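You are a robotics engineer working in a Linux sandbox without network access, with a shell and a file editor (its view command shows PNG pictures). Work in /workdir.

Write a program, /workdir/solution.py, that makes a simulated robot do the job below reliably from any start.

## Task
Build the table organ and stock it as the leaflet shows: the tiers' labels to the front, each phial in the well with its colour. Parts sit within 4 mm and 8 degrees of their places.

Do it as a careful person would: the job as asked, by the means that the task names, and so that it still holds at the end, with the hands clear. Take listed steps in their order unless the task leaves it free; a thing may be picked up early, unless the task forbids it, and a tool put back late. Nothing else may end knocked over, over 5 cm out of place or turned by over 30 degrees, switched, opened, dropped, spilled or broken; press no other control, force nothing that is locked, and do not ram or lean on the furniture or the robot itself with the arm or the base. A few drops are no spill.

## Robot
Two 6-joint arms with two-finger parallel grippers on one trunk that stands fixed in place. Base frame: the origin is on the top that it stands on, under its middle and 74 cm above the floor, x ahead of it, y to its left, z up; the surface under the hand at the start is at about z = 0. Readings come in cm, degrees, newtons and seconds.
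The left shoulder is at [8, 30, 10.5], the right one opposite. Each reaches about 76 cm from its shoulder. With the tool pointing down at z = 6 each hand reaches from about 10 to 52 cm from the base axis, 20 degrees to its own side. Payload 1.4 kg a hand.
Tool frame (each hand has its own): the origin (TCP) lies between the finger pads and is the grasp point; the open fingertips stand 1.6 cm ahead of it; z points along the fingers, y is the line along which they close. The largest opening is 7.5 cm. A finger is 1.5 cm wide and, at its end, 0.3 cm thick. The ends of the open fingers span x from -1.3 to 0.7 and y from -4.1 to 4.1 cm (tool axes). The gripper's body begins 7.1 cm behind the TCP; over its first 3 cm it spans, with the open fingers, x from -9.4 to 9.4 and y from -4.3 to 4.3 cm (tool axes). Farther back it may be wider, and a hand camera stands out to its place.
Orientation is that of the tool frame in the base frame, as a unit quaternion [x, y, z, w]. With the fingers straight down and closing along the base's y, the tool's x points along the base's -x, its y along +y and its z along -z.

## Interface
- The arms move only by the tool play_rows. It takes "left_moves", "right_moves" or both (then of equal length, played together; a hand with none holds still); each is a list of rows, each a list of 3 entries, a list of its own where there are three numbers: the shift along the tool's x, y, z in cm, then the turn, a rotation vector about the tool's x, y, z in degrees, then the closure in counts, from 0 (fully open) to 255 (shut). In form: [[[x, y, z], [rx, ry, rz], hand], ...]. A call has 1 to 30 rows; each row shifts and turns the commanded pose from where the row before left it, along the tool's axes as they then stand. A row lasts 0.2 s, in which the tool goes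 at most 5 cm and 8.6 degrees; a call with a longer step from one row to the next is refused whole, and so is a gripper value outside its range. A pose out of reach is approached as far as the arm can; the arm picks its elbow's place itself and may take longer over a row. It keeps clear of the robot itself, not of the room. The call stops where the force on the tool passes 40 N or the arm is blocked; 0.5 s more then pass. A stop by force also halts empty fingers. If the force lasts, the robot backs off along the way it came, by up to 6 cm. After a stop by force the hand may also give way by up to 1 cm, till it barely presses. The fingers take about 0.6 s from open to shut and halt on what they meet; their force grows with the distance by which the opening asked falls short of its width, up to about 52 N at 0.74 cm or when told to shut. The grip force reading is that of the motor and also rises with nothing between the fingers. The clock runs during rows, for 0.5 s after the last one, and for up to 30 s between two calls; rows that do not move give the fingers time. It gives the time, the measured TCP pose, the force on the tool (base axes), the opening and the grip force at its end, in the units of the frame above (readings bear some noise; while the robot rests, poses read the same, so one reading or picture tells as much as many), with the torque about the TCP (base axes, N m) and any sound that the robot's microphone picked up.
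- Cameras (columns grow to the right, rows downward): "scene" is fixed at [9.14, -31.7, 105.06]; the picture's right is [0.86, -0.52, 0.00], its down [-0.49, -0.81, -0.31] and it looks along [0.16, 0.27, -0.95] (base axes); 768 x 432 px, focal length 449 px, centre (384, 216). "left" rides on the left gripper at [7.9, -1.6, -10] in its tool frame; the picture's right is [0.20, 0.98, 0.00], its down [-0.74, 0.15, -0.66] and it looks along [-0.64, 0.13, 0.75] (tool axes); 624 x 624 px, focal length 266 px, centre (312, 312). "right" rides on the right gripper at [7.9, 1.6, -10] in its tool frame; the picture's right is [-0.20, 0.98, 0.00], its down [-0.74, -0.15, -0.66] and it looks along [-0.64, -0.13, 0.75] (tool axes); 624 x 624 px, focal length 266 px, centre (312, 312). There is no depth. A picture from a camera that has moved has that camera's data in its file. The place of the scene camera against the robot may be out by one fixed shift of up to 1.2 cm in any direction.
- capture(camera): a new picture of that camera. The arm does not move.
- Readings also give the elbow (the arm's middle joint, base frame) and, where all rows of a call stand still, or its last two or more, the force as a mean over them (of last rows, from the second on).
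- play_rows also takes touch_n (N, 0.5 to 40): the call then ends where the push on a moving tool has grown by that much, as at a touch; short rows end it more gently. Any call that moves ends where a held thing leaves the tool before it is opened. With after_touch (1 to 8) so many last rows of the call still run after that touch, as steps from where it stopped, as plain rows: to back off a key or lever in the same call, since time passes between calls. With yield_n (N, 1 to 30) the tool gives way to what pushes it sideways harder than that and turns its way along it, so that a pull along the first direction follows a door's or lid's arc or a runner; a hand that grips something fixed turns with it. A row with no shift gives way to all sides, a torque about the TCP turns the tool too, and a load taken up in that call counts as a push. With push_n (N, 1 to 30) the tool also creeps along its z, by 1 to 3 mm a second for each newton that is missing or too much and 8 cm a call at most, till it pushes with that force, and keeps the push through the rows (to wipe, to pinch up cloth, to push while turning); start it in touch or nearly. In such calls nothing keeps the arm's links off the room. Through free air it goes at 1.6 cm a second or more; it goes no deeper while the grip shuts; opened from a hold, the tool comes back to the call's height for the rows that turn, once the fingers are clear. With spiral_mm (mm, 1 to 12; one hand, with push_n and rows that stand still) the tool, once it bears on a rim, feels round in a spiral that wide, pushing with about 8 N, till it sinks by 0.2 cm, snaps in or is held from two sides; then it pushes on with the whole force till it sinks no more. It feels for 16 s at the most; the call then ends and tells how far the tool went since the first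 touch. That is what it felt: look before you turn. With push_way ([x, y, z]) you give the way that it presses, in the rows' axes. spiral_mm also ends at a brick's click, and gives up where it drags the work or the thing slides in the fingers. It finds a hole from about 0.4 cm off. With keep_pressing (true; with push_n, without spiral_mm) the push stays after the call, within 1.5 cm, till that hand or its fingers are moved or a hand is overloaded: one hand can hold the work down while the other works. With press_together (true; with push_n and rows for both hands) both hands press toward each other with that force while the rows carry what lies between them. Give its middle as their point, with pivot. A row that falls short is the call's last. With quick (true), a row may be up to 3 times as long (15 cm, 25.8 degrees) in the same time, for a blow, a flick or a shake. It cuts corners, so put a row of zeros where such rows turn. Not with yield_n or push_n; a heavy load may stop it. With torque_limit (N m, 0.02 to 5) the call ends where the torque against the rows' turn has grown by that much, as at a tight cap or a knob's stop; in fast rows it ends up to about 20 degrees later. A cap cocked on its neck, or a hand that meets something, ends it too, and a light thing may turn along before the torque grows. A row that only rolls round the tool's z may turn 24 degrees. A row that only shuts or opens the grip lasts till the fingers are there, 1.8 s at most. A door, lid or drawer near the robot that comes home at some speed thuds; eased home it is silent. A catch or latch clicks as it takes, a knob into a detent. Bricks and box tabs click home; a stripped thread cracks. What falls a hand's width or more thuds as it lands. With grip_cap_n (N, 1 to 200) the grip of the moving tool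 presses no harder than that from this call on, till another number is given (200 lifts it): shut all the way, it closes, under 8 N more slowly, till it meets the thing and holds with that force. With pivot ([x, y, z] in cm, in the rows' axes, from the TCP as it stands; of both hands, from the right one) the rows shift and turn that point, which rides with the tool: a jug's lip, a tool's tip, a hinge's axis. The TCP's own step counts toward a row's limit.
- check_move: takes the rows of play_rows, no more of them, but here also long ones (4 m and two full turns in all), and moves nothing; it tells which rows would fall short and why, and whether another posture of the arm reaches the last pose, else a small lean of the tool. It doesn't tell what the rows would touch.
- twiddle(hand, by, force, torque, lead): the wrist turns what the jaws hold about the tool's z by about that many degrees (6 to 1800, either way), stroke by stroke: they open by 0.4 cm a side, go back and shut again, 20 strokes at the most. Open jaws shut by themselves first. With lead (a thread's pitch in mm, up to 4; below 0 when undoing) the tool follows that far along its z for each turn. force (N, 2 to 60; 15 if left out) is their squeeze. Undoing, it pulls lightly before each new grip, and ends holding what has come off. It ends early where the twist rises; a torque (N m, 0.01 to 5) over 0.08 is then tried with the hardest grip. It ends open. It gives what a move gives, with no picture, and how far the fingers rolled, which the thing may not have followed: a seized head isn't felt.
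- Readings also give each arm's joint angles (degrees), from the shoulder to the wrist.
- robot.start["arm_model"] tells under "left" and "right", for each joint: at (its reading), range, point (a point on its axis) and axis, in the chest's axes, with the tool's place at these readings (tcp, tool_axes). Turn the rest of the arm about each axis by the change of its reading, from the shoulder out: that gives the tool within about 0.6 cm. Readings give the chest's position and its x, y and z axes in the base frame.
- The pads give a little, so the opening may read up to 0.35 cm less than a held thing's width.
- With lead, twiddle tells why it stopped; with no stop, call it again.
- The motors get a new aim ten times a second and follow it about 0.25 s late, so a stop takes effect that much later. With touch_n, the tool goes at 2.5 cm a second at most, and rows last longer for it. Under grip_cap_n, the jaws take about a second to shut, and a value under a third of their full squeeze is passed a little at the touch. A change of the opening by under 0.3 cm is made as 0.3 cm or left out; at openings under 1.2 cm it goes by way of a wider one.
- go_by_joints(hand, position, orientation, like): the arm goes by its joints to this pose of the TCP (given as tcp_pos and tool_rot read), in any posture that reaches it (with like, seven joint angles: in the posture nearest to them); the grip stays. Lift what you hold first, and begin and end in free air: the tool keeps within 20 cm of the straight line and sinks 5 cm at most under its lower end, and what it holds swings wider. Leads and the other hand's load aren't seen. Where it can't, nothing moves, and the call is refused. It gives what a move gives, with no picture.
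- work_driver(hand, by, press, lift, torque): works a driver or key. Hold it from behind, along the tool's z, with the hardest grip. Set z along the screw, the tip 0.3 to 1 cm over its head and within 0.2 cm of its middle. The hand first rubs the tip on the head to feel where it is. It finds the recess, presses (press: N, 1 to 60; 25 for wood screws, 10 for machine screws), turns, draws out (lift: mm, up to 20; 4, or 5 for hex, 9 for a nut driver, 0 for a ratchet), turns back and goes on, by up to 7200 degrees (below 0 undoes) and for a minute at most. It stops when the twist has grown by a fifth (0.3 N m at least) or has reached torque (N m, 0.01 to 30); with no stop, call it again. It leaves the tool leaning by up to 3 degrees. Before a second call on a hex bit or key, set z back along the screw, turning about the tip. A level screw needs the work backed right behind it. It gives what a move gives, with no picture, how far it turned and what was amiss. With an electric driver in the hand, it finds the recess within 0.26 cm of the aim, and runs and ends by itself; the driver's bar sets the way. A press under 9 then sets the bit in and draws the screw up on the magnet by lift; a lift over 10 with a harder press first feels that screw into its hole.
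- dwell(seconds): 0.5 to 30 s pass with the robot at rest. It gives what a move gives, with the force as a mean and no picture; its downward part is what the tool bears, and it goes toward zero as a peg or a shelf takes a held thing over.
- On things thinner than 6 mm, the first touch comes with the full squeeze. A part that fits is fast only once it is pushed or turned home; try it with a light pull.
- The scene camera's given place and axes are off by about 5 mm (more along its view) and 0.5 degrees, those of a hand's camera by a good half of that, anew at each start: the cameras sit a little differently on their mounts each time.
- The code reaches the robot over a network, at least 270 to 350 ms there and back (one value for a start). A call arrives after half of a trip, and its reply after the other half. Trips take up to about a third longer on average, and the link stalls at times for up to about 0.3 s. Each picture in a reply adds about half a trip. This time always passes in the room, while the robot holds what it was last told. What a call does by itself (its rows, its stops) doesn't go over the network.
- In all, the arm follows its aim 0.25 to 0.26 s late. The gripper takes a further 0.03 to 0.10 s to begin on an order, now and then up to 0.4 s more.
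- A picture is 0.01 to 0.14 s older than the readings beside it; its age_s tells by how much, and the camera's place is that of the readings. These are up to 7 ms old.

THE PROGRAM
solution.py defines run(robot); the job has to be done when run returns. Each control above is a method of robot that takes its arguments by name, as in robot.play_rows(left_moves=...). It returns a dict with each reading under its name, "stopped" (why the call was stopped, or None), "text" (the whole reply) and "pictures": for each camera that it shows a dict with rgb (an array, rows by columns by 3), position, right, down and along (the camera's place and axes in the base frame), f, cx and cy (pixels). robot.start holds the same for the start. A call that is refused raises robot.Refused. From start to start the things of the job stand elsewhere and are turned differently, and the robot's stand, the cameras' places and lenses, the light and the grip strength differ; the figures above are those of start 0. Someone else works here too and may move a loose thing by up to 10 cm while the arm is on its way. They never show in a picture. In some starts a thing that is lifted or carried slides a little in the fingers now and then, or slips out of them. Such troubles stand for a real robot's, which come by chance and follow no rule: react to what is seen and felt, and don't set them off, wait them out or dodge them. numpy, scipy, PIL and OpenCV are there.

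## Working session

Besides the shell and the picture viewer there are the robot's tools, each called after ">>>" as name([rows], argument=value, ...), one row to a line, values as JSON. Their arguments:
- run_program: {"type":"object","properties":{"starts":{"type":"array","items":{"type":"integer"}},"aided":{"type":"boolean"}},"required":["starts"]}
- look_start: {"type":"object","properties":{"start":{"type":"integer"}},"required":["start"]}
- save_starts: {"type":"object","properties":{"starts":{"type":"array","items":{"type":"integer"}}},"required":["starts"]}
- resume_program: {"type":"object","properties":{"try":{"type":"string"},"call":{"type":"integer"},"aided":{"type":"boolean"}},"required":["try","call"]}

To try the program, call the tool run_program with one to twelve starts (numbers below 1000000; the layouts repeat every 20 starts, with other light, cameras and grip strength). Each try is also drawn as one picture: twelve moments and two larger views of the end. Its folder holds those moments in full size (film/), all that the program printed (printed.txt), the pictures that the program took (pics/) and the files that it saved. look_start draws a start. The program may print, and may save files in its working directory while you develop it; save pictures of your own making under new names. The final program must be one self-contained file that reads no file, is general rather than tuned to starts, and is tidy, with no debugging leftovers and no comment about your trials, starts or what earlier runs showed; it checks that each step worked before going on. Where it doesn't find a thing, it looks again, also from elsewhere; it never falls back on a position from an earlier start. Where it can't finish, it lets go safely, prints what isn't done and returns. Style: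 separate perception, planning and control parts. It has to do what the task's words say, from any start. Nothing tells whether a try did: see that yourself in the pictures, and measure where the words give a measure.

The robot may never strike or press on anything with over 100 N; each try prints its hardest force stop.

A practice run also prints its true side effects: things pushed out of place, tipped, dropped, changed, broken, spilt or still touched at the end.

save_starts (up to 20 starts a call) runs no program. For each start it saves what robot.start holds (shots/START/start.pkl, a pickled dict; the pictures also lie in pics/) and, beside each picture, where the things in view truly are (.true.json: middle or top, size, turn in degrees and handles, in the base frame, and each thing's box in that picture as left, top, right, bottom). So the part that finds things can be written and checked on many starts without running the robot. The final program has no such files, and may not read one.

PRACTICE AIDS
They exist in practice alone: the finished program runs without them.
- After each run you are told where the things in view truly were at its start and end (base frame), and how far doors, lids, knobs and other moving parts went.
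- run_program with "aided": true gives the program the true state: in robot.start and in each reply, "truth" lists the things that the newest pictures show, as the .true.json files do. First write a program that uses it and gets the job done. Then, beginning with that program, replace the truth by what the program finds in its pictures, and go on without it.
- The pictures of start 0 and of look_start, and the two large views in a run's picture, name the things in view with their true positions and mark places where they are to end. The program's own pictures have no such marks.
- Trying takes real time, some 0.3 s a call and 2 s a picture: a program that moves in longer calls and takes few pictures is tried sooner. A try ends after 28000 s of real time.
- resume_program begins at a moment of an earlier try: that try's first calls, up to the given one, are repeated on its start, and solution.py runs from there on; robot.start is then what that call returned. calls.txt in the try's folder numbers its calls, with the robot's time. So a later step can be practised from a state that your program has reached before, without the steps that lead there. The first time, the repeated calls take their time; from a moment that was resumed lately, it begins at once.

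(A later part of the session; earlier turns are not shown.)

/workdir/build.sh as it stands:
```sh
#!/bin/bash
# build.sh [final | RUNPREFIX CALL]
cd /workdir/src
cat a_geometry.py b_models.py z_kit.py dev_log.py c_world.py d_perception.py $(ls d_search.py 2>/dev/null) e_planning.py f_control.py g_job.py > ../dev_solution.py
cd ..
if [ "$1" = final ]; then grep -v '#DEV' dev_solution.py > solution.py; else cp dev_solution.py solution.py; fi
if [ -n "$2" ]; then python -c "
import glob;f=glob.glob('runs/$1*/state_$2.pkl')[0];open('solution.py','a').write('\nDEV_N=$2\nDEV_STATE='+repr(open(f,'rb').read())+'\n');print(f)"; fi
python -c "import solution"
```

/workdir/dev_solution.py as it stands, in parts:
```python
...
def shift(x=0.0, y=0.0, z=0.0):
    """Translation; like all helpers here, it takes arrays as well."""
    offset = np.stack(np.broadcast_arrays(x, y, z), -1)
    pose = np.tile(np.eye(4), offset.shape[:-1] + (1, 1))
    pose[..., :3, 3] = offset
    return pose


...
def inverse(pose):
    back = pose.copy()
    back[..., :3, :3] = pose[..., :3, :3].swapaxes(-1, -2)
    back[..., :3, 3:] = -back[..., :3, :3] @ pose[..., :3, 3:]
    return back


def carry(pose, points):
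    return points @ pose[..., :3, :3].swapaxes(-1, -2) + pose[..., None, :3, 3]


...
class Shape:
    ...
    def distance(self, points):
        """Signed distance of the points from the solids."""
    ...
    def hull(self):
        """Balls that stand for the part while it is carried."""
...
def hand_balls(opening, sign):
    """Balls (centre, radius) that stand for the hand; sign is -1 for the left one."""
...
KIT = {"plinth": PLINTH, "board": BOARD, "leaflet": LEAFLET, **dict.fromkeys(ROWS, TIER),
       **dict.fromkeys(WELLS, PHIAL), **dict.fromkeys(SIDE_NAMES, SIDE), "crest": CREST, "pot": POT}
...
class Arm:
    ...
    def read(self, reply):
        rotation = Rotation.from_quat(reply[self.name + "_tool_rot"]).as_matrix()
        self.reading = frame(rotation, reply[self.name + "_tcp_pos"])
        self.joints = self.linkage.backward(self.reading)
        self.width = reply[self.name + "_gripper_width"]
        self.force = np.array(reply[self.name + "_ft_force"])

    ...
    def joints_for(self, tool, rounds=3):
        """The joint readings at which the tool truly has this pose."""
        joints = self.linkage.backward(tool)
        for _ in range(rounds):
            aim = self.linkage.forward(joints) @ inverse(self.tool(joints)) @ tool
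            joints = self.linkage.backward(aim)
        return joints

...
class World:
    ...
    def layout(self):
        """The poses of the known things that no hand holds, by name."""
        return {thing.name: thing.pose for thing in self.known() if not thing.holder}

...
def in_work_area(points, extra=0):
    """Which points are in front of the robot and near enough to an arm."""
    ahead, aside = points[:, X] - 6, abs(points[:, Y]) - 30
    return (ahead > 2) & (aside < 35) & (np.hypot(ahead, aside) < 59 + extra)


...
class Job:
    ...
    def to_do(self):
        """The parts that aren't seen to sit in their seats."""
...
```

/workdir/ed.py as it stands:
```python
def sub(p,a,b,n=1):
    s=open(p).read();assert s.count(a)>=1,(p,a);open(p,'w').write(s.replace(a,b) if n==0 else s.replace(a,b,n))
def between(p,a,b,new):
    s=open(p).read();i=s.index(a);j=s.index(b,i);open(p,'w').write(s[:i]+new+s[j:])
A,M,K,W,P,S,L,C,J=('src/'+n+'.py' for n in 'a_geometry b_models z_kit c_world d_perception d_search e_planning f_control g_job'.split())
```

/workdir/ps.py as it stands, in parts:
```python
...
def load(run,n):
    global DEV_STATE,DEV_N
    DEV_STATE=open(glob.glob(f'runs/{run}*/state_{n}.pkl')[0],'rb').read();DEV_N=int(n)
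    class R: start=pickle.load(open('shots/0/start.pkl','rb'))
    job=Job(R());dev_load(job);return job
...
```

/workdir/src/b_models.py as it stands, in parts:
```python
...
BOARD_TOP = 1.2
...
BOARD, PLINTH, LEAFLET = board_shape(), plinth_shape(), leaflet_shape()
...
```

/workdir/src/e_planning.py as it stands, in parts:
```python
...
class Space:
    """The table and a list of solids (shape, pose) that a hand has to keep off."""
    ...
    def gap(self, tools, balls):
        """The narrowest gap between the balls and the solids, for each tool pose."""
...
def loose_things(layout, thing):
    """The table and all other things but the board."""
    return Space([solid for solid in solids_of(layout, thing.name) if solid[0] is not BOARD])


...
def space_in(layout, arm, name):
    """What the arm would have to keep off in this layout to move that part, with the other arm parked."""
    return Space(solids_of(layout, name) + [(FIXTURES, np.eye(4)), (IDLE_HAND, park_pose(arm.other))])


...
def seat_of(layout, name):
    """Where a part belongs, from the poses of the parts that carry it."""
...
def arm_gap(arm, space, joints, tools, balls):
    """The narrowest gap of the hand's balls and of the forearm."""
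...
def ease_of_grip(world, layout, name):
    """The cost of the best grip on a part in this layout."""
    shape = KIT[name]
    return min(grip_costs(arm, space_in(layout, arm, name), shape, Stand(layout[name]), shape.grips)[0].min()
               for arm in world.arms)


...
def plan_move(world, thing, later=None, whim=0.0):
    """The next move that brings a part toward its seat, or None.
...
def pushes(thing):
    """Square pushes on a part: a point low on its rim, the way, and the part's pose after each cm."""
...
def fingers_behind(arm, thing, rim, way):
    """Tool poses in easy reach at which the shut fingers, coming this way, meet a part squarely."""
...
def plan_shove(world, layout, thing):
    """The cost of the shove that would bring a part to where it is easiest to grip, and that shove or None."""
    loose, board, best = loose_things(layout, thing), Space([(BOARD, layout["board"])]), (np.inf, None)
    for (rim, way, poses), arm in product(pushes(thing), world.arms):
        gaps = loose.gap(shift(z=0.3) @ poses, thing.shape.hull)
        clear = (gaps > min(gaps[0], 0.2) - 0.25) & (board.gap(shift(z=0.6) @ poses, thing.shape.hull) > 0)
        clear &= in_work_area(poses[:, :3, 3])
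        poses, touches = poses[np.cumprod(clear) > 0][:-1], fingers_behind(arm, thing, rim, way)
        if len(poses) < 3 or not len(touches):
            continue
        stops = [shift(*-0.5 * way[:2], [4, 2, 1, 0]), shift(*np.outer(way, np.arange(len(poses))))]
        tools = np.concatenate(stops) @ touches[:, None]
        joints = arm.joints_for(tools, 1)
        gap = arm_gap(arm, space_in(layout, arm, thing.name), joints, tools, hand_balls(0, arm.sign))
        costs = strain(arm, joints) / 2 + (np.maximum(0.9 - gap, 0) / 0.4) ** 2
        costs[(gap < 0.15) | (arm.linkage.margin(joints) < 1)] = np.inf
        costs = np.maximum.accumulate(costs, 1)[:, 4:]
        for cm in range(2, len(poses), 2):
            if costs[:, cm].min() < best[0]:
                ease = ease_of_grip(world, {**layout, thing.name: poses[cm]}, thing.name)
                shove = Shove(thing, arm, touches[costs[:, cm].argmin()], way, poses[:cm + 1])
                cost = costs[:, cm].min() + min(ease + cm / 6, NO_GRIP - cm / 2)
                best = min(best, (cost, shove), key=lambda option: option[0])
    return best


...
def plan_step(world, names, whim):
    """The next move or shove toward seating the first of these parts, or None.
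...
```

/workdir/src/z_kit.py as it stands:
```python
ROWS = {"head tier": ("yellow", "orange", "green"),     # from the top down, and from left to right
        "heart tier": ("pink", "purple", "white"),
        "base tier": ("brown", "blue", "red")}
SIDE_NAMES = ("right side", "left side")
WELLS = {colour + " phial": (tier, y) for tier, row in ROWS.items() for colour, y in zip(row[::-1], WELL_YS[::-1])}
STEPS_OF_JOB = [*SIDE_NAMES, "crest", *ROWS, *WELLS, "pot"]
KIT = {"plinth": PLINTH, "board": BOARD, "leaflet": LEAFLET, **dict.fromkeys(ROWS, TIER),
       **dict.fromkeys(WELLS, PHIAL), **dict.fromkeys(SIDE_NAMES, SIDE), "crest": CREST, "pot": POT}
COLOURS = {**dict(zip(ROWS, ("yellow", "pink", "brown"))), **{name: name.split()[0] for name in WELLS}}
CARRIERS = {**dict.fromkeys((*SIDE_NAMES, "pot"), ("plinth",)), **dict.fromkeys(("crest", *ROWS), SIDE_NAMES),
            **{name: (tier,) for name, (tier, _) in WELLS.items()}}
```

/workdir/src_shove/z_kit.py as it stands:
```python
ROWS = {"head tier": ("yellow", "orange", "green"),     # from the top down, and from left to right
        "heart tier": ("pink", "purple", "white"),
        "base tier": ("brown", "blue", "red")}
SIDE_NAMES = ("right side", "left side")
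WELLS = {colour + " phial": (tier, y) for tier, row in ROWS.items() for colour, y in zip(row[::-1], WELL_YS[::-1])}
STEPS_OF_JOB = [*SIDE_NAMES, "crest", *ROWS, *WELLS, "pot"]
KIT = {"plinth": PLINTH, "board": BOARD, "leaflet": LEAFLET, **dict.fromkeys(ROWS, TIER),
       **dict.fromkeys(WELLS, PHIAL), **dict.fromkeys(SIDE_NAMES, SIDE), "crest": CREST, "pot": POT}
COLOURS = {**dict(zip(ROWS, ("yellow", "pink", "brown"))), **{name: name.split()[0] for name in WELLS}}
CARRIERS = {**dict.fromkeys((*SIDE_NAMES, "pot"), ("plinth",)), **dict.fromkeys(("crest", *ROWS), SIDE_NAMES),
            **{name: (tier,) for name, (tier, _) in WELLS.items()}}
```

```bash
cd /workdir && cat src/g_job.py src/c_world.py src/dev_log.py ps.py; cat /tmp/d.py
```

```text
# ======================================================================================
# The job
# ======================================================================================

class Job:
    """Seats the parts in the leaflet's order; after any trouble it looks again and plans anew."""

    MOST_TROUBLES = 12      # for one part
    MOST_MOVES = 90

    def __init__(self, robot):
        self.robot, self.world = robot, World(robot.start)
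        self.driver = Driver(robot, self.world)
        self.scout = Scout(self.driver)
        self.troubles = dict.fromkeys(STEPS_OF_JOB, 0)
        self.trouble_run = 0    # troubles since the last move that worked
        self.move = None
        self.inspected = False

    def to_do(self):
        """The parts that aren't seen to sit in their seats."""
        layout = self.world.layout()
        for name in STEPS_OF_JOB:
            thing = self.world[name]
            laden = any(is_seated(layout, other, 3, 25) for other in CARRIERS if name in CARRIERS[other])
            thing.seated = is_seated(layout, name, *((1.2, 12) if laden else (0.5, 8) if thing.seated else (0.4, 6)))
            thing.seated &= all(self.world[carrier].seated for carrier in CARRIERS[name] if carrier != "plinth")
        return [name for name in STEPS_OF_JOB if not self.world[name].seated]

    def free_hands(self):
        """Sets down what a failed move has left in a hand."""
        if self.move and self.move.arm.load:
            self.driver.park(self.move.arm.other)
            options = plan_set_down(self.world, self.move)
            if not options:
                raise Trouble(f"there is no place to set the {self.move.thing.name} down")
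            log("SET DOWN", len(options), options[0].end.pose[:3, 3])  #DEV
            Delivery(self.driver, options[RANDOM.integers(min(len(options), 1 + self.trouble_run // 2))]).run()

    def get_clear(self):
        """Lifts a hand that has lost its load away from where that fell."""
        if self.move and self.move.thing.fell_at is not None and self.driver.closure[self.move.arm] == 255:
            self.driver.work_fingers(self.move.arm, self.move.grip.opening)
            self.driver.rise(self.move.arm)

    def inspect(self):
        """Looks the finished organ over from the front."""
        self.driver.park(self.world.arms[0])
        points = np.vstack([carry(self.world[name].pose, KIT[name].points[::60]) for name in STEPS_OF_JOB])
        self.scout.view(points, 12)
        self.inspected = True

    def advance(self):
        """Does the next thing that has to be done. Returns False when nothing is left."""
        if not self.scout.surveyed:
            self.scout.survey(self.robot.start)
        self.free_hands()
        self.get_clear()
        self.scout.find_missing()
        self.world.sort_phials()
        names = self.to_do()
        dev_save(self)  #DEV
        if not names:
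            if self.inspected:
                return False
            self.inspect()
            return True
        if set(SIDE_NAMES) <= set(names):
            sides = [self.world[name] for name in SIDE_NAMES]
            across = [(inverse(self.world["plinth"].pose) @ side.pose)[Y, 3] for side in sides]
            self.world.rename(sides, SIDE_NAMES[::-1] if across[0] > across[1] else SIDE_NAMES)
        if names[0] in ROWS:
            self.scout.read_label(self.world[names[0]])
        step = plan_step(self.world, names, 1.5 * self.troubles[names[0]])
        if not step:
            self.world[names[0]].missed = True
            raise Trouble(f"there is no way to move the {names[0]}")
        self.scout.album, self.inspected = [], False
        if isinstance(step, Shove):
            log("MOVE SHOVE", step.thing.name, step.arm.name, step.touch[:3, 3], step.touch[:3, 2], step.way, len(step.poses) - 1)  #DEV
            self.move = None
            push_out(self.driver, step)
        else:
            self.move = step
            log("MOVE", step.thing.name, step.arm.name, step.grip.width, "final" if step.final else step.end.pose[:3, 3], "tilt", round(np.degrees(np.arccos(-step.grip.pose[2, 2]))), f"t={DEV['t']:.0f} rss={DEV.get('rss')}")  #DEV
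            Pickup(self.driver, step).run()
            Delivery(self.driver, step).run()
        return True

    def work(self):
        for _ in range(self.MOST_MOVES):
            try:
                if not self.advance():
                    return
                self.trouble_run = 0
            except Trouble as trouble:
                log("TROUBLE", trouble)  #DEV
                self.trouble_run += 1
                name = next((name for name in STEPS_OF_JOB if not self.world[name].seated), STEPS_OF_JOB[-1])
                self.troubles[name] += 1
                if self.troubles[name] > self.MOST_TROUBLES:
                    raise
            last = self.driver.last_picture
            if not self.scout.album and last and last.matched and all(t.fell_at is None for t in self.world.missing()):
                self.scout.album = [last]
        raise Trouble("it takes too many moves")

    def let_go(self):
        """The last resort: lowers a load till it rests on something, where it was taken if possible, and opens."""
        if self.move and self.move.arm.load:
            driver, (thing, arm, grip, start, *_) = self.driver, self.move
            with suppress(Trouble):
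                driver.travel(arm, shift(z=3) @ start.pose @ grip.pose)
            height = carry(thing.pose, thing.shape.corners)[:, Z].min() if arm.load else 0
            driver.glide(arm, shift(z=-height) @ arm.tool(), 0.2, touch_n=6)
            if arm.load:
                self.world.detach(thing, TUMBLED)
            driver.work_fingers(arm, grip.opening)
            driver.glide(arm, arm.tool() @ shift(*grip.away), 0.6)

    def withdraw(self):
        """Lets go of what is held, on a free place if at all possible, and takes both hands away."""
        for step in (self.free_hands, self.let_go, *(partial(self.driver.park, arm) for arm in self.world.arms * 2)):
            with suppress(Trouble):
                step()


def run(robot):
    job = Job(robot)
    job.scout.surveyed = dev_load(job)  #DEV
    try:
        job.work()
    except Trouble as trouble:
        print("Stopped:", trouble)
    job.withdraw()
    layout = job.world.layout()
    undone = [name for name in STEPS_OF_JOB if job.world[name].missed or not is_seated(layout, name, 0.5, 8)]
    print("Not done: " + ", ".join(undone) if undone else "The organ is built and stocked.")
# ======================================================================================
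# Perception: what is believed about the arms and the things
# ======================================================================================

BASE, JOINTS, SAG, MOUNT, SLACK = (slice(6 * i, 6 * i + 6) for i in range(5))
STANDING = spread((0.25, 0.25, 0.02), (0.15, 0.15, 1.5))    # doubt about a thing just found on a top
TUMBLED = spread(0.25, 2.5)                                 # and about one that may lean on something
SLID = spread((0.25, 0.03, 0.25), (0.6, 3, 0.6))            # and about one that has slid between the fingers
MATCHED = 0.5       # the share of a part's edges that has to be found where they should be


class Arm:
    """One arm: its readings, and the errors by which the hand lies off them."""

    def __init__(self, name, start, slot):
        self.name = name
        self.sign = -1 if name == "left" else 1
        self.linkage = Linkage(self.sign)
        self.slots = slice(slot, slot + 30)
        self.errors = np.zeros(30)
        self.errors[BASE] = spread((0.1, -0.15 * self.sign, -0.1), (0, -0.9, 0))
        self.errors[JOINTS] = (-0.15, 0.25, 0.35, -0.25, -1.3, 0)
        self.errors[SAG] = (0, 0.33, -0.16, 1.14, 4.4, 0.1)
        self.load = self.other = None
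        self.read(start)
        self.seen_at = self.joints
        if name not in start.get("pictures", {}): start = pickle.loads(DEV_STATE)['start']; view = start[name]; self.size, self.focal, self.centre = view; return  #DEV
        view = start["pictures"][name]
        self.size = np.array(view["rgb"].shape[1::-1])
        self.focal, self.centre = view["f"], np.array([view["cx"], view["cy"]]) - 0.5
        axes = np.transpose([view["right"], view["down"], view["along"]])
        self.mount = inverse(self.reading) @ frame(axes, view["position"])

    SLACK_SPREAD = np.array([0.04, 0.05, 0.05, 0.1, 0.1, 0.12])
    PRIOR = np.r_[spread(0.3, 0.3), 0.3, 0.4, 0.4, 0.7, 0.7, 2.5,
                  0.01, 0.15, 0.15, 0.4, 1.0, 0.3, spread(0.3, 0.25), SLACK_SPREAD]

    def read(self, reply):
        rotation = Rotation.from_quat(reply[self.name + "_tool_rot"]).as_matrix()
        self.reading = frame(rotation, reply[self.name + "_tcp_pos"])
        self.joints = self.linkage.backward(self.reading)
        self.width = reply[self.name + "_gripper_width"]
        self.force = np.array(reply[self.name + "_ft_force"])

    def tool(self, joints=None, errors=None):
        """Where the tool truly is at these joint readings."""
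        joints = self.joints if joints is None else joints
        errors = self.errors if errors is None else errors
        sag = errors[..., SAG] * self.linkage.gravity_levers(joints)
        foot = shift(*self.linkage.foot)
        return (nudge(foot, errors[..., BASE]) @ inverse(foot)
                @ self.linkage.forward(joints + errors[..., JOINTS] + errors[..., SLACK] + sag))

    def camera(self, errors=None):
        errors = self.errors if errors is None else errors
        return self.tool(errors=errors) @ nudge(self.mount, errors[..., MOUNT])

    def joints_for(self, tool, rounds=3):
        """The joint readings at which the tool truly has this pose."""
        joints = self.linkage.backward(tool)
        for _ in range(rounds):
            aim = self.linkage.forward(joints) @ inverse(self.tool(joints)) @ tool
            joints = self.linkage.backward(aim)
        return joints

    def reading_for(self, tool):
        return self.linkage.forward(self.joints_for(tool))


class Thing:
    def __init__(self, name, slot):
        self.name, self.shape = name, KIT[name]
        self.slots = slice(slot, slot + 6)
        self.local = None       # pose in the base frame, or in the tool frame while it is held
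        self.holder = None
        self.missed = False     # the last good view of its place didn't show it
        self.false_alarms = 0   # how often it was missed, and then found in its old place
        self.fell_at = None     # where it was lost, till it is found again
        self.seated = False
        self.label_votes = 0    # a tier: views that bear out which face has the label
        self.cap_misses = []    # a phial: how unlike each colour its cap was, view by view

    @property
    def pose(self):
        return self.holder.tool() @ self.local if self.holder else self.local

    @property
    def paints(self):
        return np.array([COLOURS[self.name] if paint == "own" else paint for paint in self.shape.paints])


import pickle, time as _time  #DEV
np.set_printoptions(suppress=True,precision=2,linewidth=250,legacy='1.25')  #DEV
DEV=dict(log=None,n=0,t=0,t0=_time.time())  #DEV
def log(*a):  #DEV
    if DEV['log'] is None: DEV['log']=open('log.txt','w')  #DEV
    print(f"{DEV['n']:3d}",*a,file=DEV['log'],flush=True)  #DEV
def record(reply,arm,rows,options):  #DEV
    DEV['n']+=1;DEV['t']=reply['t']  #DEV
    with open('calls.pkl','ab') as f: pickle.dump(dict(n=DEV['n'],arm=arm.name,rows=rows,options=options,reply={k:v for k,v in reply.items() if k!='pictures'}),f)  #DEV
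    if reply['stopped'] and 'as much as was asked' not in reply['stopped']: log('  STOP',reply['stopped'][:200])  #DEV
    for l in reply.get('text','').splitlines():  #DEV
        if any(k in l for k in('sound','thud','click','heard')): log('  SOUND',l[:150])  #DEV
def record_look(driver,picture,before):  #DEV
    DEV['n']+=1;DEV['cap']=DEV.get('cap',0)+1;w=driver.world;e=twist_between(before,picture.camera);q=getattr(picture,'quality',{})  #DEV
    log('  look',picture.arm.name[0],e[:3],np.degrees(e[3:]),len(picture.matched),' '.join(f"{t.name[:4]}:{v*100:.0f}/{picture.counts[t]}{'!'*int(t.missed)}" for t,v in q.items() if v<.55-.1*(t.name=='board') or t.holder))  #DEV
    with open('looks.pkl','ab') as f: pickle.dump(dict(other=picture.arm.other.joints,mount=picture.arm.mount,n=DEV['n'],cap=DEV['cap'],arm=picture.arm.name,camera=picture.camera,width=picture.arm.width,joints=picture.arm.joints,errors=picture.arm.errors.copy(),poses={t.name:t.pose for t in w.known()},held=[t.name for t in w.known() if t.holder],quality={t.name:(v,picture.counts[t]) for t,v in q.items()}),f)  #DEV
def dev_save(job):  #DEV
    import resource;DEV['rss']=resource.getrusage(0).ru_maxrss//1024  #DEV
    w=job.world;pickle.dump(dict(start={a.name:(a.size,a.focal,a.centre) for a in w.arms},cov=w.cov,arms=[(a.errors,a.mount,a.seen_at,job.driver.closure[a]) for a in w.arms],things={n:{k:v for k,v in vars(t).items() if k not in('shape','holder')} for n,t in w.things.items()}),open(f"state_{DEV['n']+DEV.get('n0',0)}.pkl",'wb'))  #DEV
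    if globals().get('DEV_STOP') and DEV['n']>=DEV_STOP or 'DEV_UNTIL' in globals() and all(w[n].seated for n in DEV_UNTIL):  #DEV
        for t in w.known(): log('  at',t.name,carry(t.pose,t.shape.middle[None])[0],round(np.degrees(np.arctan2(t.pose[1,0],t.pose[0,0]))),round(t.pose[2,2],2),t.label_votes)  #DEV
        raise SystemExit  #DEV
def dev_load(job):  #DEV
    if 'DEV_STATE' not in globals(): return False  #DEV
    s=pickle.loads(DEV_STATE);w=job.world;w.cov=s['cov'];DEV['n0']=DEV_N  #DEV
    for a,v in zip(w.arms,s['arms']): a.errors,a.mount,a.seen_at,job.driver.closure[a]=v  #DEV
    for n,v in s['things'].items(): vars(w[n]).update(v)  #DEV
    return True  #DEV
def dev_drop(driver,arm,readings):  #DEV
    D=globals().get('DEV_DROP')  #DEV
    if not(D and arm.load and arm.load.name in D): return  #DEV
    th=arm.load;p,fmin,fmax=D.pop(th.name);rng=np.random.default_rng()  #DEV
    if rng.random()>p: return  #DEV
    k=int(rng.uniform(fmin,fmax)*len(readings))  #DEV
    if k: driver.play(arm,readings[:k])  #DEV
    log('DROP',th.name,k,len(readings),carry(th.pose,th.shape.middle[None])[0])  #DEV
    c=round(255*(1-(arm.width+1)/OPEN));driver.send(arm,[[[0,0,0],[0,0,0],c]]*5);driver.send(arm,[[[0,0,0],[0,0,0],255]]*4)  #DEV
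    if arm.width<.5*driver.held_width[arm]: driver.world.lose(th);raise Trouble('dropped on purpose')  #DEV
    raise Trouble('drop failed')  #DEV
# ps.py RUN N : plan_step from a checkpoint
import glob,sys,time,os
exec(open('dev_solution.py').read())
def load(run,n):
    global DEV_STATE,DEV_N
    DEV_STATE=open(glob.glob(f'runs/{run}*/state_{n}.pkl')[0],'rb').read();DEV_N=int(n)
    class R: start=pickle.load(open('shots/0/start.pkl','rb'))
    job=Job(R());dev_load(job);return job
log=lambda *a:print(*a)
if __name__=='__main__':
  for a in sys.argv[1:]:
    job=load(*a.split(':'));w=job.world;w.sort_phials();names=job.to_do();print(a,names[:3])
    for n in names[:2]: print(n,carry(w[n].pose,KIT[n].middle[None])[0],w[n].pose[2,:3],w[n].pose[:3,0],ease_of_grip(w,w.layout(),n))
    t=time.time();s=plan_step(w,names,0);print(round(time.time()-t,1),'s',type(s).__name__, s and (s.thing.name,s.arm.name))
    if isinstance(s,Shove): print(s.touch[:3,3],s.touch[:3,2],s.way,len(s.poses)-1,ease_of_grip(w,{**w.layout(),s.thing.name:s.poses[-1]},s.thing.name))
    if isinstance(s,Move): print(s.end.pose[:3,3],s.final)
import sys;sys.argv=['x'];sys.path.insert(0,'/workdir')
exec(open('ps.py').read())
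job=load('026_start141',114);w=job.world;thing=w['crest'];layout=w.layout();shape=thing.shape
del layout['head tier']
around = Space(solids_of(layout, thing.name));arm=w.arms[1]
for rim,way,poses in pushes(thing):
    g=around.gap(shift(z=.3)@poses,shape.hull)
    if g[:4].min()<-.25: continue
    at=fingers_behind(arm,thing,rim,way)
    tools=np.concatenate([shift(*-.5*way[:2],[4,2,1,0]),shift(*np.outer(way,np.arange(5)))])@at[:,None];joints=arm.joints_for(tools,1)
    gg=arm_gap(arm,space_in(layout,arm,'crest'),joints,tools,hand_balls(0,1))
    print(rim,way,g,'\n    ',len(at),gg[gg.min(1).argmax()],[round(ease_of_grip(w,{**layout,'crest':p},'crest'),1) for p in poses[2::2]])
for k in range(4):
    c,s=plan_shove(w,layout,thing);print(c,s and (s.touch[:3,3],s.way,len(s.poses)))
```

```bash
cd /workdir && export OMP_NUM_THREADS=1 && ./build.sh && cat > /tmp/d.py <<'E'
import sys;a=sys.argv[1];sys.argv=['x'];sys.path.insert(0,'/workdir')
exec(open('ps.py').read())
job=load(*a.split(':'));w=job.world;thing=w['crest'];layout=w.layout();shape=thing.shape
print(thing.pose, layout['board'][:3,3], BOARD_TOP)
loose, board = loose_things(layout, thing), Space([(BOARD, layout["board"])])
for rim,way,poses in pushes(thing):
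    g=loose.gap(shift(z=.3)@poses,shape.hull); b=board.gap(shift(z=.6)@poses,shape.hull)
    print(rim,way,'\n  ',g,'\n  ',b,[len(fingers_behind(arm,thing,rim,way)) for arm in w.arms])
E
python /tmp/d.py 028_start141:202; sed -n 1,140p src/b_models.py
```

```text
[[  0.     0.98   0.2   39.45]
 [ -0.     0.2   -0.98 -22.53]
 [ -1.     0.     0.     1.87]
 [  0.     0.     0.     1.  ]] [31.68 -8.7   1.21] 1.2
[ 29.77 -26.82   1.86] [0.98 0.2  0.  ] 
   [ 0.67 -0.13 -0.83 -1.35 -1.79 -1.59 -1.78 -1.81 -1.34 -1.79 -1.68 -1.85 -1.92 -1.7 ] 
   [-0.23 -0.08 -0.24 -0.04  0.15  0.22  0.02 -0.02  0.04 -0.16  0.55  0.58  0.58  0.58] [18, 31]
[ 40.23 -26.81   1.86] [-0.2   0.98  0.  ] 
   [ 0.67  0.85  0.28 -0.54 -0.54 -0.54 -0.54 -0.54 -0.55 -0.55 -0.59 -0.66 -0.65 -0.65] 
   [-0.23 -0.17 -0.2  -0.11 -0.13 -0.19 -0.23  0.08  0.58  0.58  0.58  0.58  0.58  0.58] [1, 29]
[ 45.34 -25.77   1.86] [-0.2   0.98  0.  ] 
   [ 0.67  0.92  0.55 -0.21 -0.54 -0.54 -0.54 -0.54 -0.55] 
   [-0.23 -0.13 -0.01 -0.22 -0.06 -0.14 -0.2  -0.24 -0.21] [0, 28]
[ 35.12 -27.86   1.86] [-0.2   0.98  0.  ] 
   [ 0.67  0.67  0.66  0.7  -0.23 -0.54 -0.54 -0.54 -0.66] 
   [-0.23 -0.14  0.   -0.03 -0.22 -0.14 -0.23  0.21  0.44] [0, 22]
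[ 48.92 -25.04   1.55] [-0.2   0.98  0.  ] 
   [ 0.67  0.87  0.86  0.26 -0.1  -0.45 -0.54 -0.54] 
   [-0.23 -0.11  0.01 -0.21 -0.09  0.07  0.1  -0.01] [0, 26]
[ 31.54 -28.59   1.86] [-0.2   0.98  0.  ] 
   [ 0.67  0.62  0.58  0.61  0.63 -0.37 -0.54 -0.54] 
   [-0.23 -0.12 -0.2  -0.15 -0.08 -0.2  -0.21 -0.14] [0, 34]
[ 50.03 -22.67   1.86] [-0.98 -0.2   0.  ] 
   [0.67 1.5  1.5  1.5  1.5  1.5  1.5  1.5  1.5  1.5  1.5  1.5  1.5  1.5 ] 
   [-0.23 -0.12 -0.19 -0.16 -0.15 -0.2  -0.11 -0.24 -0.09 -0.23 -0.13 -0.19 -0.17 -0.15] [0, 24]
[ 39.37 -22.63   1.86] [ 0.2  -0.98  0.  ] 
   [ 0.67  0.55  0.49  0.52  0.57  0.89 -0.04 -0.7  -0.7  -0.7  -0.64 -0.58 -0.58 -0.59] 
   [-0.23 -0.2   0.57  0.57  0.57  0.57  0.57  0.57  0.56  0.56  0.56  0.56  0.56  0.56] [15, 28]
[ 34.26 -23.68   1.86] [ 0.2  -0.98  0.  ] 
   [ 0.67  0.47  0.32  0.22  0.19 -0.06 -0.7  -0.7  -0.7 ] 
   [-0.23 -0.05  0.27  0.57  0.57  0.57  0.57  0.57  0.57] [12, 26]
[ 44.48 -21.58   1.86] [ 0.2  -0.98  0.  ] 
   [0.67 0.64 0.69 0.66 1.21 1.5  1.5  1.5  1.5 ] 
   [-0.23 -0.24 -0.22  0.31  0.48  0.55  0.57  0.57  0.57] [8, 30]
[ 30.68 -24.41   1.86] [ 0.2  -0.98  0.  ] 
   [ 0.67  0.52  0.44  0.43  0.5   0.64  0.11 -0.7 ] 
   [-0.23 -0.22 -0.21  0.34  0.57  0.57  0.57  0.57] [12, 30]
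[ 48.06 -20.85   1.86] [ 0.2  -0.98  0.  ] 
   [0.67 0.68 0.76 0.61 0.59 1.36 1.5  1.5 ] 
   [-0.23 -0.21 -0.25 -0.05 -0.2  -0.16 -0.17 -0.25] [5, 25]
# ======================================================================================
# Models of the kit and of the robot
# ======================================================================================

# The tool's pose on the part, the part's width there, the opening to come in with, a cost,
# and the way (tool axes) along which the open hand leaves.
Grip = namedtuple("Grip", "pose width opening cost away", defaults=[(0, 0, -5.5)])


STEP = 0.15     # between the samples on an edge

# Brightness, red over green and blue over green, all as logarithms.
PAINTS = {"wood": (4.75, 0.33, -0.48), "dark wood": (4.5, 0.35, -0.27), "black": (4.0, 0.17, -0.12),
          "white": (5.4, 0.07, -0.11), "yellow": (5.05, 0.17, -0.87), "orange": (4.95, 0.52, -0.6),
          "green": (4.7, -0.4, -0.54), "pink": (5.15, 0.44, 0.03), "purple": (4.85, 0.35, 0.4),
          "brown": (4.6, 0.36, -0.3), "blue": (4.8, -0.22, 0.32), "red": (4.65, 0.9, -0.17)}


class Shape:
    """A part in its own frame: origin at the middle of its foot, front toward -x."""

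    def __init__(self, name):
        self.name = name
        self.points = np.zeros((0, 3))      # samples on the edges
        self.tangents = np.zeros((0, 3))
        self.outlines = np.zeros((0, 4))    # samples on round sides: axis point, +-radius
        self.boxes = np.zeros((0, 2, 3))    # solids: low and high corner
        self.drums = np.zeros((0, 5))       # solids: x, y, radius, bottom, top
        self.spots = np.zeros((0, 3))       # points on the faces, with their paints
        self.paints = []
        self.grips = []
        self.twins = np.eye(4)[None]        # turns that leave the part as it was
        self.rests = [np.eye(4)]            # the ways it can lie on a level top, upright first
        self.racks = []                     # where the board has a rack for it
        self.keys = np.zeros((1, 3))        # the points that have to meet its seat
        self.way_in = shift(z=[0.35, -0.5])  # poses from the rim of its seat; the first is in free air
        self.ledge = 0                      # how far over its seat a wider piece of it has to pass the rim
        self.round = False
        self.delicate = False               # its seat gives way: no pushing, and the other hand watches
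        self.squeeze = 200

    def add_edge(self, points, tangents):
        self.points = np.vstack([self.points, points])
        self.tangents = np.vstack([self.tangents, np.broadcast_to(tangents, points.shape)])

    def line(self, start, end):
        start, way = np.array(start, float), np.subtract(end, start)
        count = max(2, round(length(way) / STEP))
        self.add_edge(start + (np.arange(count)[:, None] + 0.5) / count * way, unit(way))

    def loop(self, corners):
        for start, end in zip(corners, corners[1:] + corners[:1]):
            self.line(start, end)

    def rectangle(self, xs, ys, z):
        self.loop([(xs[i], ys[j], z) for i, j in ((0, 0), (1, 0), (1, 1), (0, 1))])

    def circle(self, x, y, z, radius):
        angle = np.linspace(0, 2 * np.pi, round(2 * np.pi * radius / STEP), endpoint=False)
        out = np.c_[np.cos(angle), np.sin(angle), 0 * angle]
        self.add_edge([x, y, z] + radius * out, np.cross([0, 0, 1], out))

    def box(self, xs, ys, zs):
        self.boxes = np.vstack([self.boxes, np.sort(np.transpose([xs, ys, zs]), 0)[None]])

    def block(self, xs, ys, zs):
        self.box(xs, ys, zs)
        for z in zs:
            self.rectangle(xs, ys, z)
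        for x in xs:
            for y in ys:
                self.line((x, y, zs[0]), (x, y, zs[1]))

    def drum(self, x, y, radius, zs, outlined=False):
        self.drums = np.vstack([self.drums, (x, y, radius, *zs)])
        if outlined:
            heights = np.arange(zs[0] + STEP / 2, zs[1], STEP)
            self.outlines = np.vstack([self.outlines, [(x, y, z, way * radius)
                                                       for way in (-1, 1) for z in heights]])

    def paint(self, name, xs, ys, zs):
        spots = np.stack(np.meshgrid(xs, ys, zs), -1).reshape(-1, 3)
        self.spots = np.vstack([self.spots, spots])
        self.paints += [name] * len(spots)

    def paint_round(self, name, radius, zs):
        for angle in np.arange(12) * np.pi / 6:
            self.paint(name, radius * np.cos(angle), radius * np.sin(angle), zs)

    def finish(self, *lying):
        reach = self.drums[:, 2:3]
        corners = np.vstack([self.boxes.reshape(-1, 3), self.points,
                             np.c_[self.drums[:, :2] - reach, self.drums[:, 3]],
                             np.c_[self.drums[:, :2] + reach, self.drums[:, 4]]])
        limits = np.transpose([corners.min(0), corners.max(0)])
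        self.corners = np.stack(np.meshgrid(*limits), -1).reshape(-1, 3)
        self.middle = limits.mean(1)
        self.radius = length(self.corners - self.middle).max()
        inner = RANDOM.uniform(*limits.T, (3000, 3))
        self.centre = inner[self.distance(inner) < 0].mean(0)
        self.core = inner[(self.distance(inner) < -0.3) & (inner[:, Z] > 1.5 * self.round)][:30]   # never in a well
        self.rests += [self.grounded(attitude) for attitude in lying]
        return self

    def grounded(self, poses):
        """The poses, raised or lowered till the part just touches z = 0."""
        return shift(z=-carry(poses, self.corners)[..., Z].min(-1)) @ poses

    def edges_from(self, eye):
        """Edge samples and their tangents, with the outlines as seen from the eye."""
        toward, radius = eye[:2] - self.outlines[:, :2], self.outlines[:, 3:]
        sine = np.minimum(abs(radius) / length(toward)[:, None], 1)
        toward = unit(toward)
        rim = self.outlines[:, :3].copy()
        rim[:, :2] += abs(radius) * sine * toward
        rim[:, :2] += radius * np.sqrt(1 - sine ** 2) * toward[:, ::-1] * [1, -1]
        return (np.vstack([self.points, rim]),
                np.vstack([self.tangents, np.tile([0, 0, 1.0], (len(rim), 1))]))

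    def hides(self, eye, points, skin=0.04):
        """Which of the points lie behind this part as seen from the eye."""
        ray = points - eye
        end = 1 - 0.1 / length(ray)[:, None]
        with np.errstate(all="ignore"):
            low = (self.boxes[:, 0] + skin - eye) / ray[:, None]
            high = (self.boxes[:, 1] - skin - eye) / ray[:, None]
            enter, leave = np.minimum(low, high).max(2), np.maximum(low, high).min(2)
            hidden = ((enter < leave) & (enter < end) & (leave > 0)).any(1)
            offset = eye[:2] - self.drums[:, :2]
            a, b = (ray[:, :2] ** 2).sum(1)[:, None], ray[:, :2] @ offset.T
            root = np.sqrt(b * b - a * ((offset ** 2).sum(1) - (self.drums[:, 2] - skin) ** 2))
            low = (self.drums[:, 3] + skin - eye[2]) / ray[:, 2:]
            high = (self.drums[:, 4] - skin - eye[2]) / ray[:, 2:]
            enter = np.maximum((-b - root) / a, np.minimum(low, high))
            leave = np.minimum((-b + root) / a, np.maximum(low, high))
            return hidden | ((enter < leave) & (enter < end) & (leave > 0)).any(1)

    def distance(self, points):
        """Signed distance of the points from the solids."""
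        x, y, z = np.ascontiguousarray(points.T)
```

```bash
cd /workdir && export OMP_NUM_THREADS=1 && python - <<'E'
from ed import *
sub(L,'''        gaps = loose.gap(shift(z=0.3) @ poses, thing.shape.hull)
        clear = (gaps > min(gaps[0], 0.2) - 0.25) & (board.gap(shift(z=0.6) @ poses, thing.shape.hull) > 0)
        clear &= in_work_area(poses[:, :3, 3])
''','''        clear = in_work_area(poses[:, :3, 3])
        for space, lift in ((loose, 0.3), (board, 0.6)):
            gaps = space.gap(shift(z=lift) @ poses, thing.shape.hull)
            clear &= gaps > min(gaps[0] - 0.25, -0.05)
''')
E
./build.sh; python ps.py 026_start141:114 027_start141:142 027_start141:171 028_start141:184 028_start141:202
```

```text
026_start141:114 ['crest', 'head tier', 'heart tier']
crest [ 39.45 -23.31   2.78] [-0.99 -0.16  0.03] [-0.16  0.01 -0.99] inf
head tier [ 32.79 -29.3    2.04] [0. 0. 1.] [-0. -1.  0.] 1.6112283474256561
1.6 s Shove ('crest', 'right')
[ 47.32 -28.47   2.82] [-0.05  0.19 -0.98] [0.24 0.97 0.  ] 2 inf
027_start141:142 ['crest', 'head tier', 'heart tier']
crest [ 39.51 -23.26   2.72] [-0.99 -0.15  0.02] [-0.15  0.01 -0.99] inf
head tier [ 27.99 -57.43   0.93] [0. 0. 1.] [-0.5  -0.87  0.  ] 1.2132447097287116
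2.2 s Shove ('crest', 'right')
[ 45.35 -21.38   3.31] [-0.06  0.16 -0.98] [-0.23 -0.97  0.  ] 4 5.940589178332308
027_start141:171 ['crest', 'head tier', 'heart tier']
crest [ 39.67 -21.85   2.88] [-0.99 -0.17 -0.03] [-0.17  0.03 -0.99] inf
head tier [ 28.   -57.43   0.89] [0. 0. 1.] [-0.5  -0.87  0.  ] 1.3578886939306718
2.0 s NoneType None
028_start141:184 ['crest', 'head tier', 'heart tier']
crest [ 39.75 -23.64   2.39] [-0.98 -0.18  0.04] [-0.17 -0.07 -0.98] 9.91856529316438
head tier [ 28.03 -57.43   0.88] [0. 0. 1.] [-0.5  -0.87  0.  ] 1.3742578138661945
5.0 s Shove ('crest', 'right')
[ 30.54 -22.51   5.26] [ 0.03  0.22 -0.97] [ 0.13 -0.99  0.  ] 6 8.01609073397319
028_start141:202 ['crest', 'head tier', 'heart tier']
crest [ 39.89 -24.71   1.87] [-1.  0.  0.] [ 0. -0. -1.] inf
head tier [ 28.04 -57.44   0.88] [0.01 0.   1.  ] [-0.5  -0.87  0.01] 1.3984013615822597
1.8 s Shove ('crest', 'right')
[ 44.51 -20.71   3.34] [-0.18  0.23 -0.96] [ 0.2  -0.98  0.  ] 4 8.799021476643556
```

```bash
cd /workdir && export OMP_NUM_THREADS=1 && cat > /tmp/d2.py <<'E'
import sys;a=sys.argv[1];sys.argv=['x'];sys.path.insert(0,'/workdir')
exec(open('ps.py').read())
job=load(*a.split(':'));w=job.world;thing=w['crest'];now=w.layout();names=job.to_do()
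later, laters = dict(now), {}
for name in names:
    laters[name] = dict(later); later[name] = seat_of(later, name).pose
points = carry(thing.pose, thing.shape.hull[:, :3])
apart = {name: KIT[name].distance(carry(inverse(now[name]), points)).min() for name in laters if name != thing.name}
for name in sorted(apart, key=apart.get)[:3]:
    rest = {other: pose for other, pose in now.items() if other != name}
    print(name,apart[name],ease_of_grip(w, rest, 'crest'),[plan_shove(w, rest, thing)[0] for _ in range(3)], bool(plan_move(w, w[name], laters[name])))
E
python /tmp/d2.py 026_start141:114; python /tmp/d.py 027_start141:171
```

```text
head tier 0.8167659696128959 inf [8.508824352975322, 7.824827037951275, 10.957795542741927] True
base tier 8.188269467755072 inf [39.13692424668858, 39.09196888547904, 39.045755593270414] True
heart tier 15.709039963416526 inf [39.13749360269413, 39.14071817491542, 39.680158451823125] True
[[ -0.17   0.99  -0.    39.67]
 [  0.03   0.    -1.   -19.63]
 [ -0.99  -0.17  -0.03   2.94]
 [  0.     0.     0.     1.  ]] [31.67 -8.69  1.22] 1.2
[ 29.41 -21.91   4.6 ] [1. 0. 0.] 
   [ 0.06 -0.28 -0.37 -0.86 -1.35 -1.42 -1.83 -1.68 -1.49 -1.63 -1.54 -1.62 -1.68 -1.57] 
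   [0.93 0.93 1.23 1.25 1.37 1.37 1.37 1.37 1.37 1.37 1.37 1.37 1.37 1.37] [24, 31]
[ 39.58 -23.99   2.7 ] [-0.  1.  0.] 
   [ 0.06 -0.22 -0.29 -0.25 -0.3  -0.38 -0.43 -0.38 -0.38 -0.38 -0.37 -0.37 -0.37 -0.37] 
   [0.93 0.93 0.93 0.93 0.93 0.93 0.93 0.94 0.94 0.94 0.94 0.94 0.94 0.94] [1, 29]
[ 44.76 -23.98   1.82] [-0.  1.  0.] 
   [ 0.06 -0.39 -0.52 -0.52 -0.51 -0.51 -0.51 -0.51 -0.51] 
   [0.93 0.82 0.78 0.64 0.5  0.39 0.34 0.28 0.28] [1, 24]
[ 34.4  -24.     3.59] [-0.  1.  0.] 
   [ 0.06 -0.22 -0.45 -0.47 -0.38 -0.31 -0.27 -0.33 -0.38] 
   [0.93 0.93 0.91 0.83 0.73 0.61 0.38 0.24 0.24] [0, 27]
[ 48.38 -23.99   1.22] [-0.  1.  0.] 
   [ 0.06 -0.4  -0.52 -0.52 -0.52 -0.51 -0.51 -0.51] 
   [0.93 0.82 0.79 0.67 0.57 0.48 0.41 0.36] [0, 26]
[ 30.77 -24.01   4.22] [-0.  1.  0.] 
   [ 0.06 -0.22 -0.3  -0.45 -0.48 -0.42 -0.41 -0.46] 
   [0.93 0.93 0.88 0.77 0.64 0.39 0.24 0.24] [1, 30]
[ 49.92 -21.87   1.12] [-1. -0.  0.] 
   [0.06 0.06 0.06 0.06 0.06 0.06 0.05 0.06 0.06 0.06 0.06 0.06 0.06 0.06] 
   [ 0.93  0.29  0.23  0.23  0.16  0.02  0.02 -0.18 -0.18 -0.18 -0.22 -0.22 -0.22 -0.22] [0, 23]
[ 39.57 -19.7    2.85] [ 0. -1.  0.] 
   [ 0.06  0.59  0.58  0.6   0.59  0.67  1.07  1.07  1.07  1.07  0.71 -0.29 -0.42 -0.42] 
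   [0.93 0.93 0.93 0.92 0.92 0.92 0.92 0.92 0.92 0.92 0.92 0.92 0.91 0.91] [15, 30]
[ 34.39 -19.71   3.73] [ 0. -1.  0.] 
   [0.06 0.48 0.37 0.27 0.23 0.25 0.32 0.44 0.62] 
   [0.93 0.92 0.88 0.84 0.8  0.8  0.8  0.73 0.51] [15, 28]
[ 44.75 -19.69   1.94] [ 0. -1.  0.] 
   [0.06 0.66 0.72 0.76 0.87 1.07 1.07 1.07 1.07] 
   [0.93 0.79 0.59 0.38 0.24 0.23 0.23 0.23 0.22] [9, 30]
[ 30.76 -19.72   4.33] [ 0. -1.  0.] 
   [0.06 0.25 0.39 0.33 0.35 0.44 0.61 0.81] 
   [0.93 0.91 0.87 0.82 0.8  0.8  0.61 0.38] [22, 31]
[ 48.37 -19.69   1.33] [ 0. -1.  0.] 
   [0.06 0.47 0.7  0.62 0.52 0.46 0.39 0.26] 
   [0.93 0.79 0.59 0.4  0.27 0.23 0.23 0.23] [6, 25]
```

```bash
cd /workdir && export OMP_NUM_THREADS=1 && cat > /tmp/d3.py <<'E'
import sys;a=sys.argv[1];sys.argv=['x'];sys.path.insert(0,'/workdir')
exec(open('ps.py').read())
job=load(*a.split(':'));w=job.world;thing=w['crest'];layout=w.layout();names=job.to_do()
ps0=plan_shove
def plan_shove(world,layout,thing):
    r=ps0(world,layout,thing);print('shove',len(layout),r[0],r[1] and (r[1].touch[:3,3],r[1].way,len(r[1].poses)));return r
pm0=plan_move
def plan_move(world,thing,later=None,whim=0):
    r=pm0(world,thing,later,whim);print('move',thing.name,bool(later),bool(r));return r
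for k in range(3):
    s=plan_step(w,names,0);print('=>',type(s).__name__,s and s.thing.name)
arm=w.arms[1]
for rim,way,poses in pushes(thing):
    if way[1]>-.5: continue
    at=fingers_behind(arm,thing,rim,way)
    tools=np.concatenate([shift(*-.5*way[:2],[4,2,1,0]),shift(*np.outer(way,np.arange(5)))])@at[:,None];joints=arm.joints_for(tools,1)
    gg=arm_gap(arm,space_in(layout,arm,'crest'),joints,tools,hand_balls(0,1))
    print(rim,way,len(at),gg[gg.min(1).argmax()],[round(ease_of_grip(w,{**layout,'crest':p},'crest'),1) for p in poses[2::2]])
E
python /tmp/d3.py 026_start141:114; python /tmp/d3.py 027_start141:171
```

```text
move crest False False
shove 19 39.07174915123927 (array([ 47.32, -28.47,   2.82]), array([0.24, 0.97, 0.  ]), 3)
shove 18 39.472238453708584 (array([ 47.06, -28.61,   2.78]), array([0.24, 0.97, 0.  ]), 3)
shove 18 39.084444583248825 (array([ 47.42, -28.41,   2.83]), array([0.24, 0.97, 0.  ]), 3)
shove 18 39.061354440323065 (array([ 47.05, -27.91,   2.82]), array([0.24, 0.97, 0.  ]), 3)
=> Shove crest
move crest False False
shove 19 39.044111139117355 (array([ 47.27, -28.09,   2.85]), array([0.24, 0.97, 0.  ]), 3)
shove 18 8.5046878872472 (array([ 48.66, -22.82,   2.64]), array([-0.24, -0.97,  0.  ]), 3)
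move head tier True True
shove 18 39.037888742010665 (array([ 47.05, -28.05,   2.84]), array([0.24, 0.97, 0.  ]), 3)
shove 18 39.126274644371556 (array([ 46.96, -28.45,   2.8 ]), array([0.24, 0.97, 0.  ]), 3)
=> Move head tier
move crest False False
shove 19 39.054361317671365 (array([ 47.38, -28.22,   2.85]), array([0.24, 0.97, 0.  ]), 3)
shove 18 8.387822651292955 (array([ 48.79, -22.4 ,   2.69]), array([-0.24, -0.97,  0.  ]), 3)
move head tier True True
shove 18 39.03086341618622 (array([ 47.  , -28.19,   2.83]), array([0.24, 0.97, 0.  ]), 3)
shove 18 39.096479493822244 (array([ 47.23, -28.12,   2.85]), array([0.24, 0.97, 0.  ]), 3)
=> Move head tier
[ 39.87 -21.2    2.6 ] [-0.24 -0.97  0.  ] 32 [0.44 0.43 0.43 0.21 0.51 0.47 0.45 0.34 0.38] [11.0, 8.6, 8.6, 9.2, 9.3, 9.3]
[ 34.83 -19.98   3.44] [-0.24 -0.97  0.  ] 26 [ 0.16 -0.32 -0.39 -0.39 -0.24 -0.16  0.19  0.61  0.68] [9.5, 9.4, 8.6, 8.0]
[ 44.91 -22.42   1.76] [-0.24 -0.97  0.  ] 30 [2.38 1.39 0.9  0.41 0.48 0.48 0.47 0.47 0.47] [inf, inf, 9.8, 8.5]
[ 31.3  -19.12   4.04] [-0.24 -0.97  0.  ] 28 [ 0.2  -0.25 -0.25 -0.25 -0.03  0.49  1.35  1.48  1.44] [12.0, 9.4, 9.4]
[ 48.43 -23.27   1.18] [-0.24 -0.97  0.  ] 26 [1.58 1.57 1.29 0.9  0.9  0.9  0.9  0.9  0.9 ] [inf, inf, inf]
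move crest False False
shove 19 6.88103516295341 (array([ 45.12, -18.87,   3.38]), array([ 0., -1.,  0.]), 7)
shove 18 inf None
shove 18 inf None
shove 18 7.495658595782053 (array([ 48.4 , -18.89,   2.81]), array([ 0., -1.,  0.]), 7)
=> Shove crest
move crest False False
shove 19 inf None
shove 18 inf None
shove 18 inf None
shove 18 inf None
=> NoneType None
move crest False False
shove 19 inf None
shove 18 inf None
shove 18 inf None
shove 18 inf None
=> NoneType None
[ 39.57 -19.7    2.85] [ 0. -1.  0.] 29 [-0.44 -0.45 -0.45 -0.45 -0.33 -0.16  0.03  0.81  0.59] [5.6, 5.9, 5.7, 3.8, 8.7, 8.7]
[ 34.39 -19.71   3.73] [ 0. -1.  0.] 29 [ 0.43  0.3   0.3  -0.13  0.2   0.9   1.17  1.02  1.07] [8.0, 7.1, 7.1, 4.0]
[ 44.75 -19.69   1.94] [ 0. -1.  0.] 29 [ 1.31  0.38 -0.1  -0.5  -0.39 -0.16 -0.17 -0.17 -0.18] [inf, 5.9, 4.1, 4.0]
[ 30.76 -19.72   4.33] [ 0. -1.  0.] 26 [0.59 0.17 0.17 0.15 0.32 0.98 1.8  1.81 1.89] [8.4, 8.2, 8.0]
[ 48.37 -19.69   1.33] [ 0. -1.  0.] 25 [ 1.39  0.18 -0.31 -0.72 -0.74 -0.74 -0.68 -0.51 -0.23] [inf, 7.7, 5.9]
```

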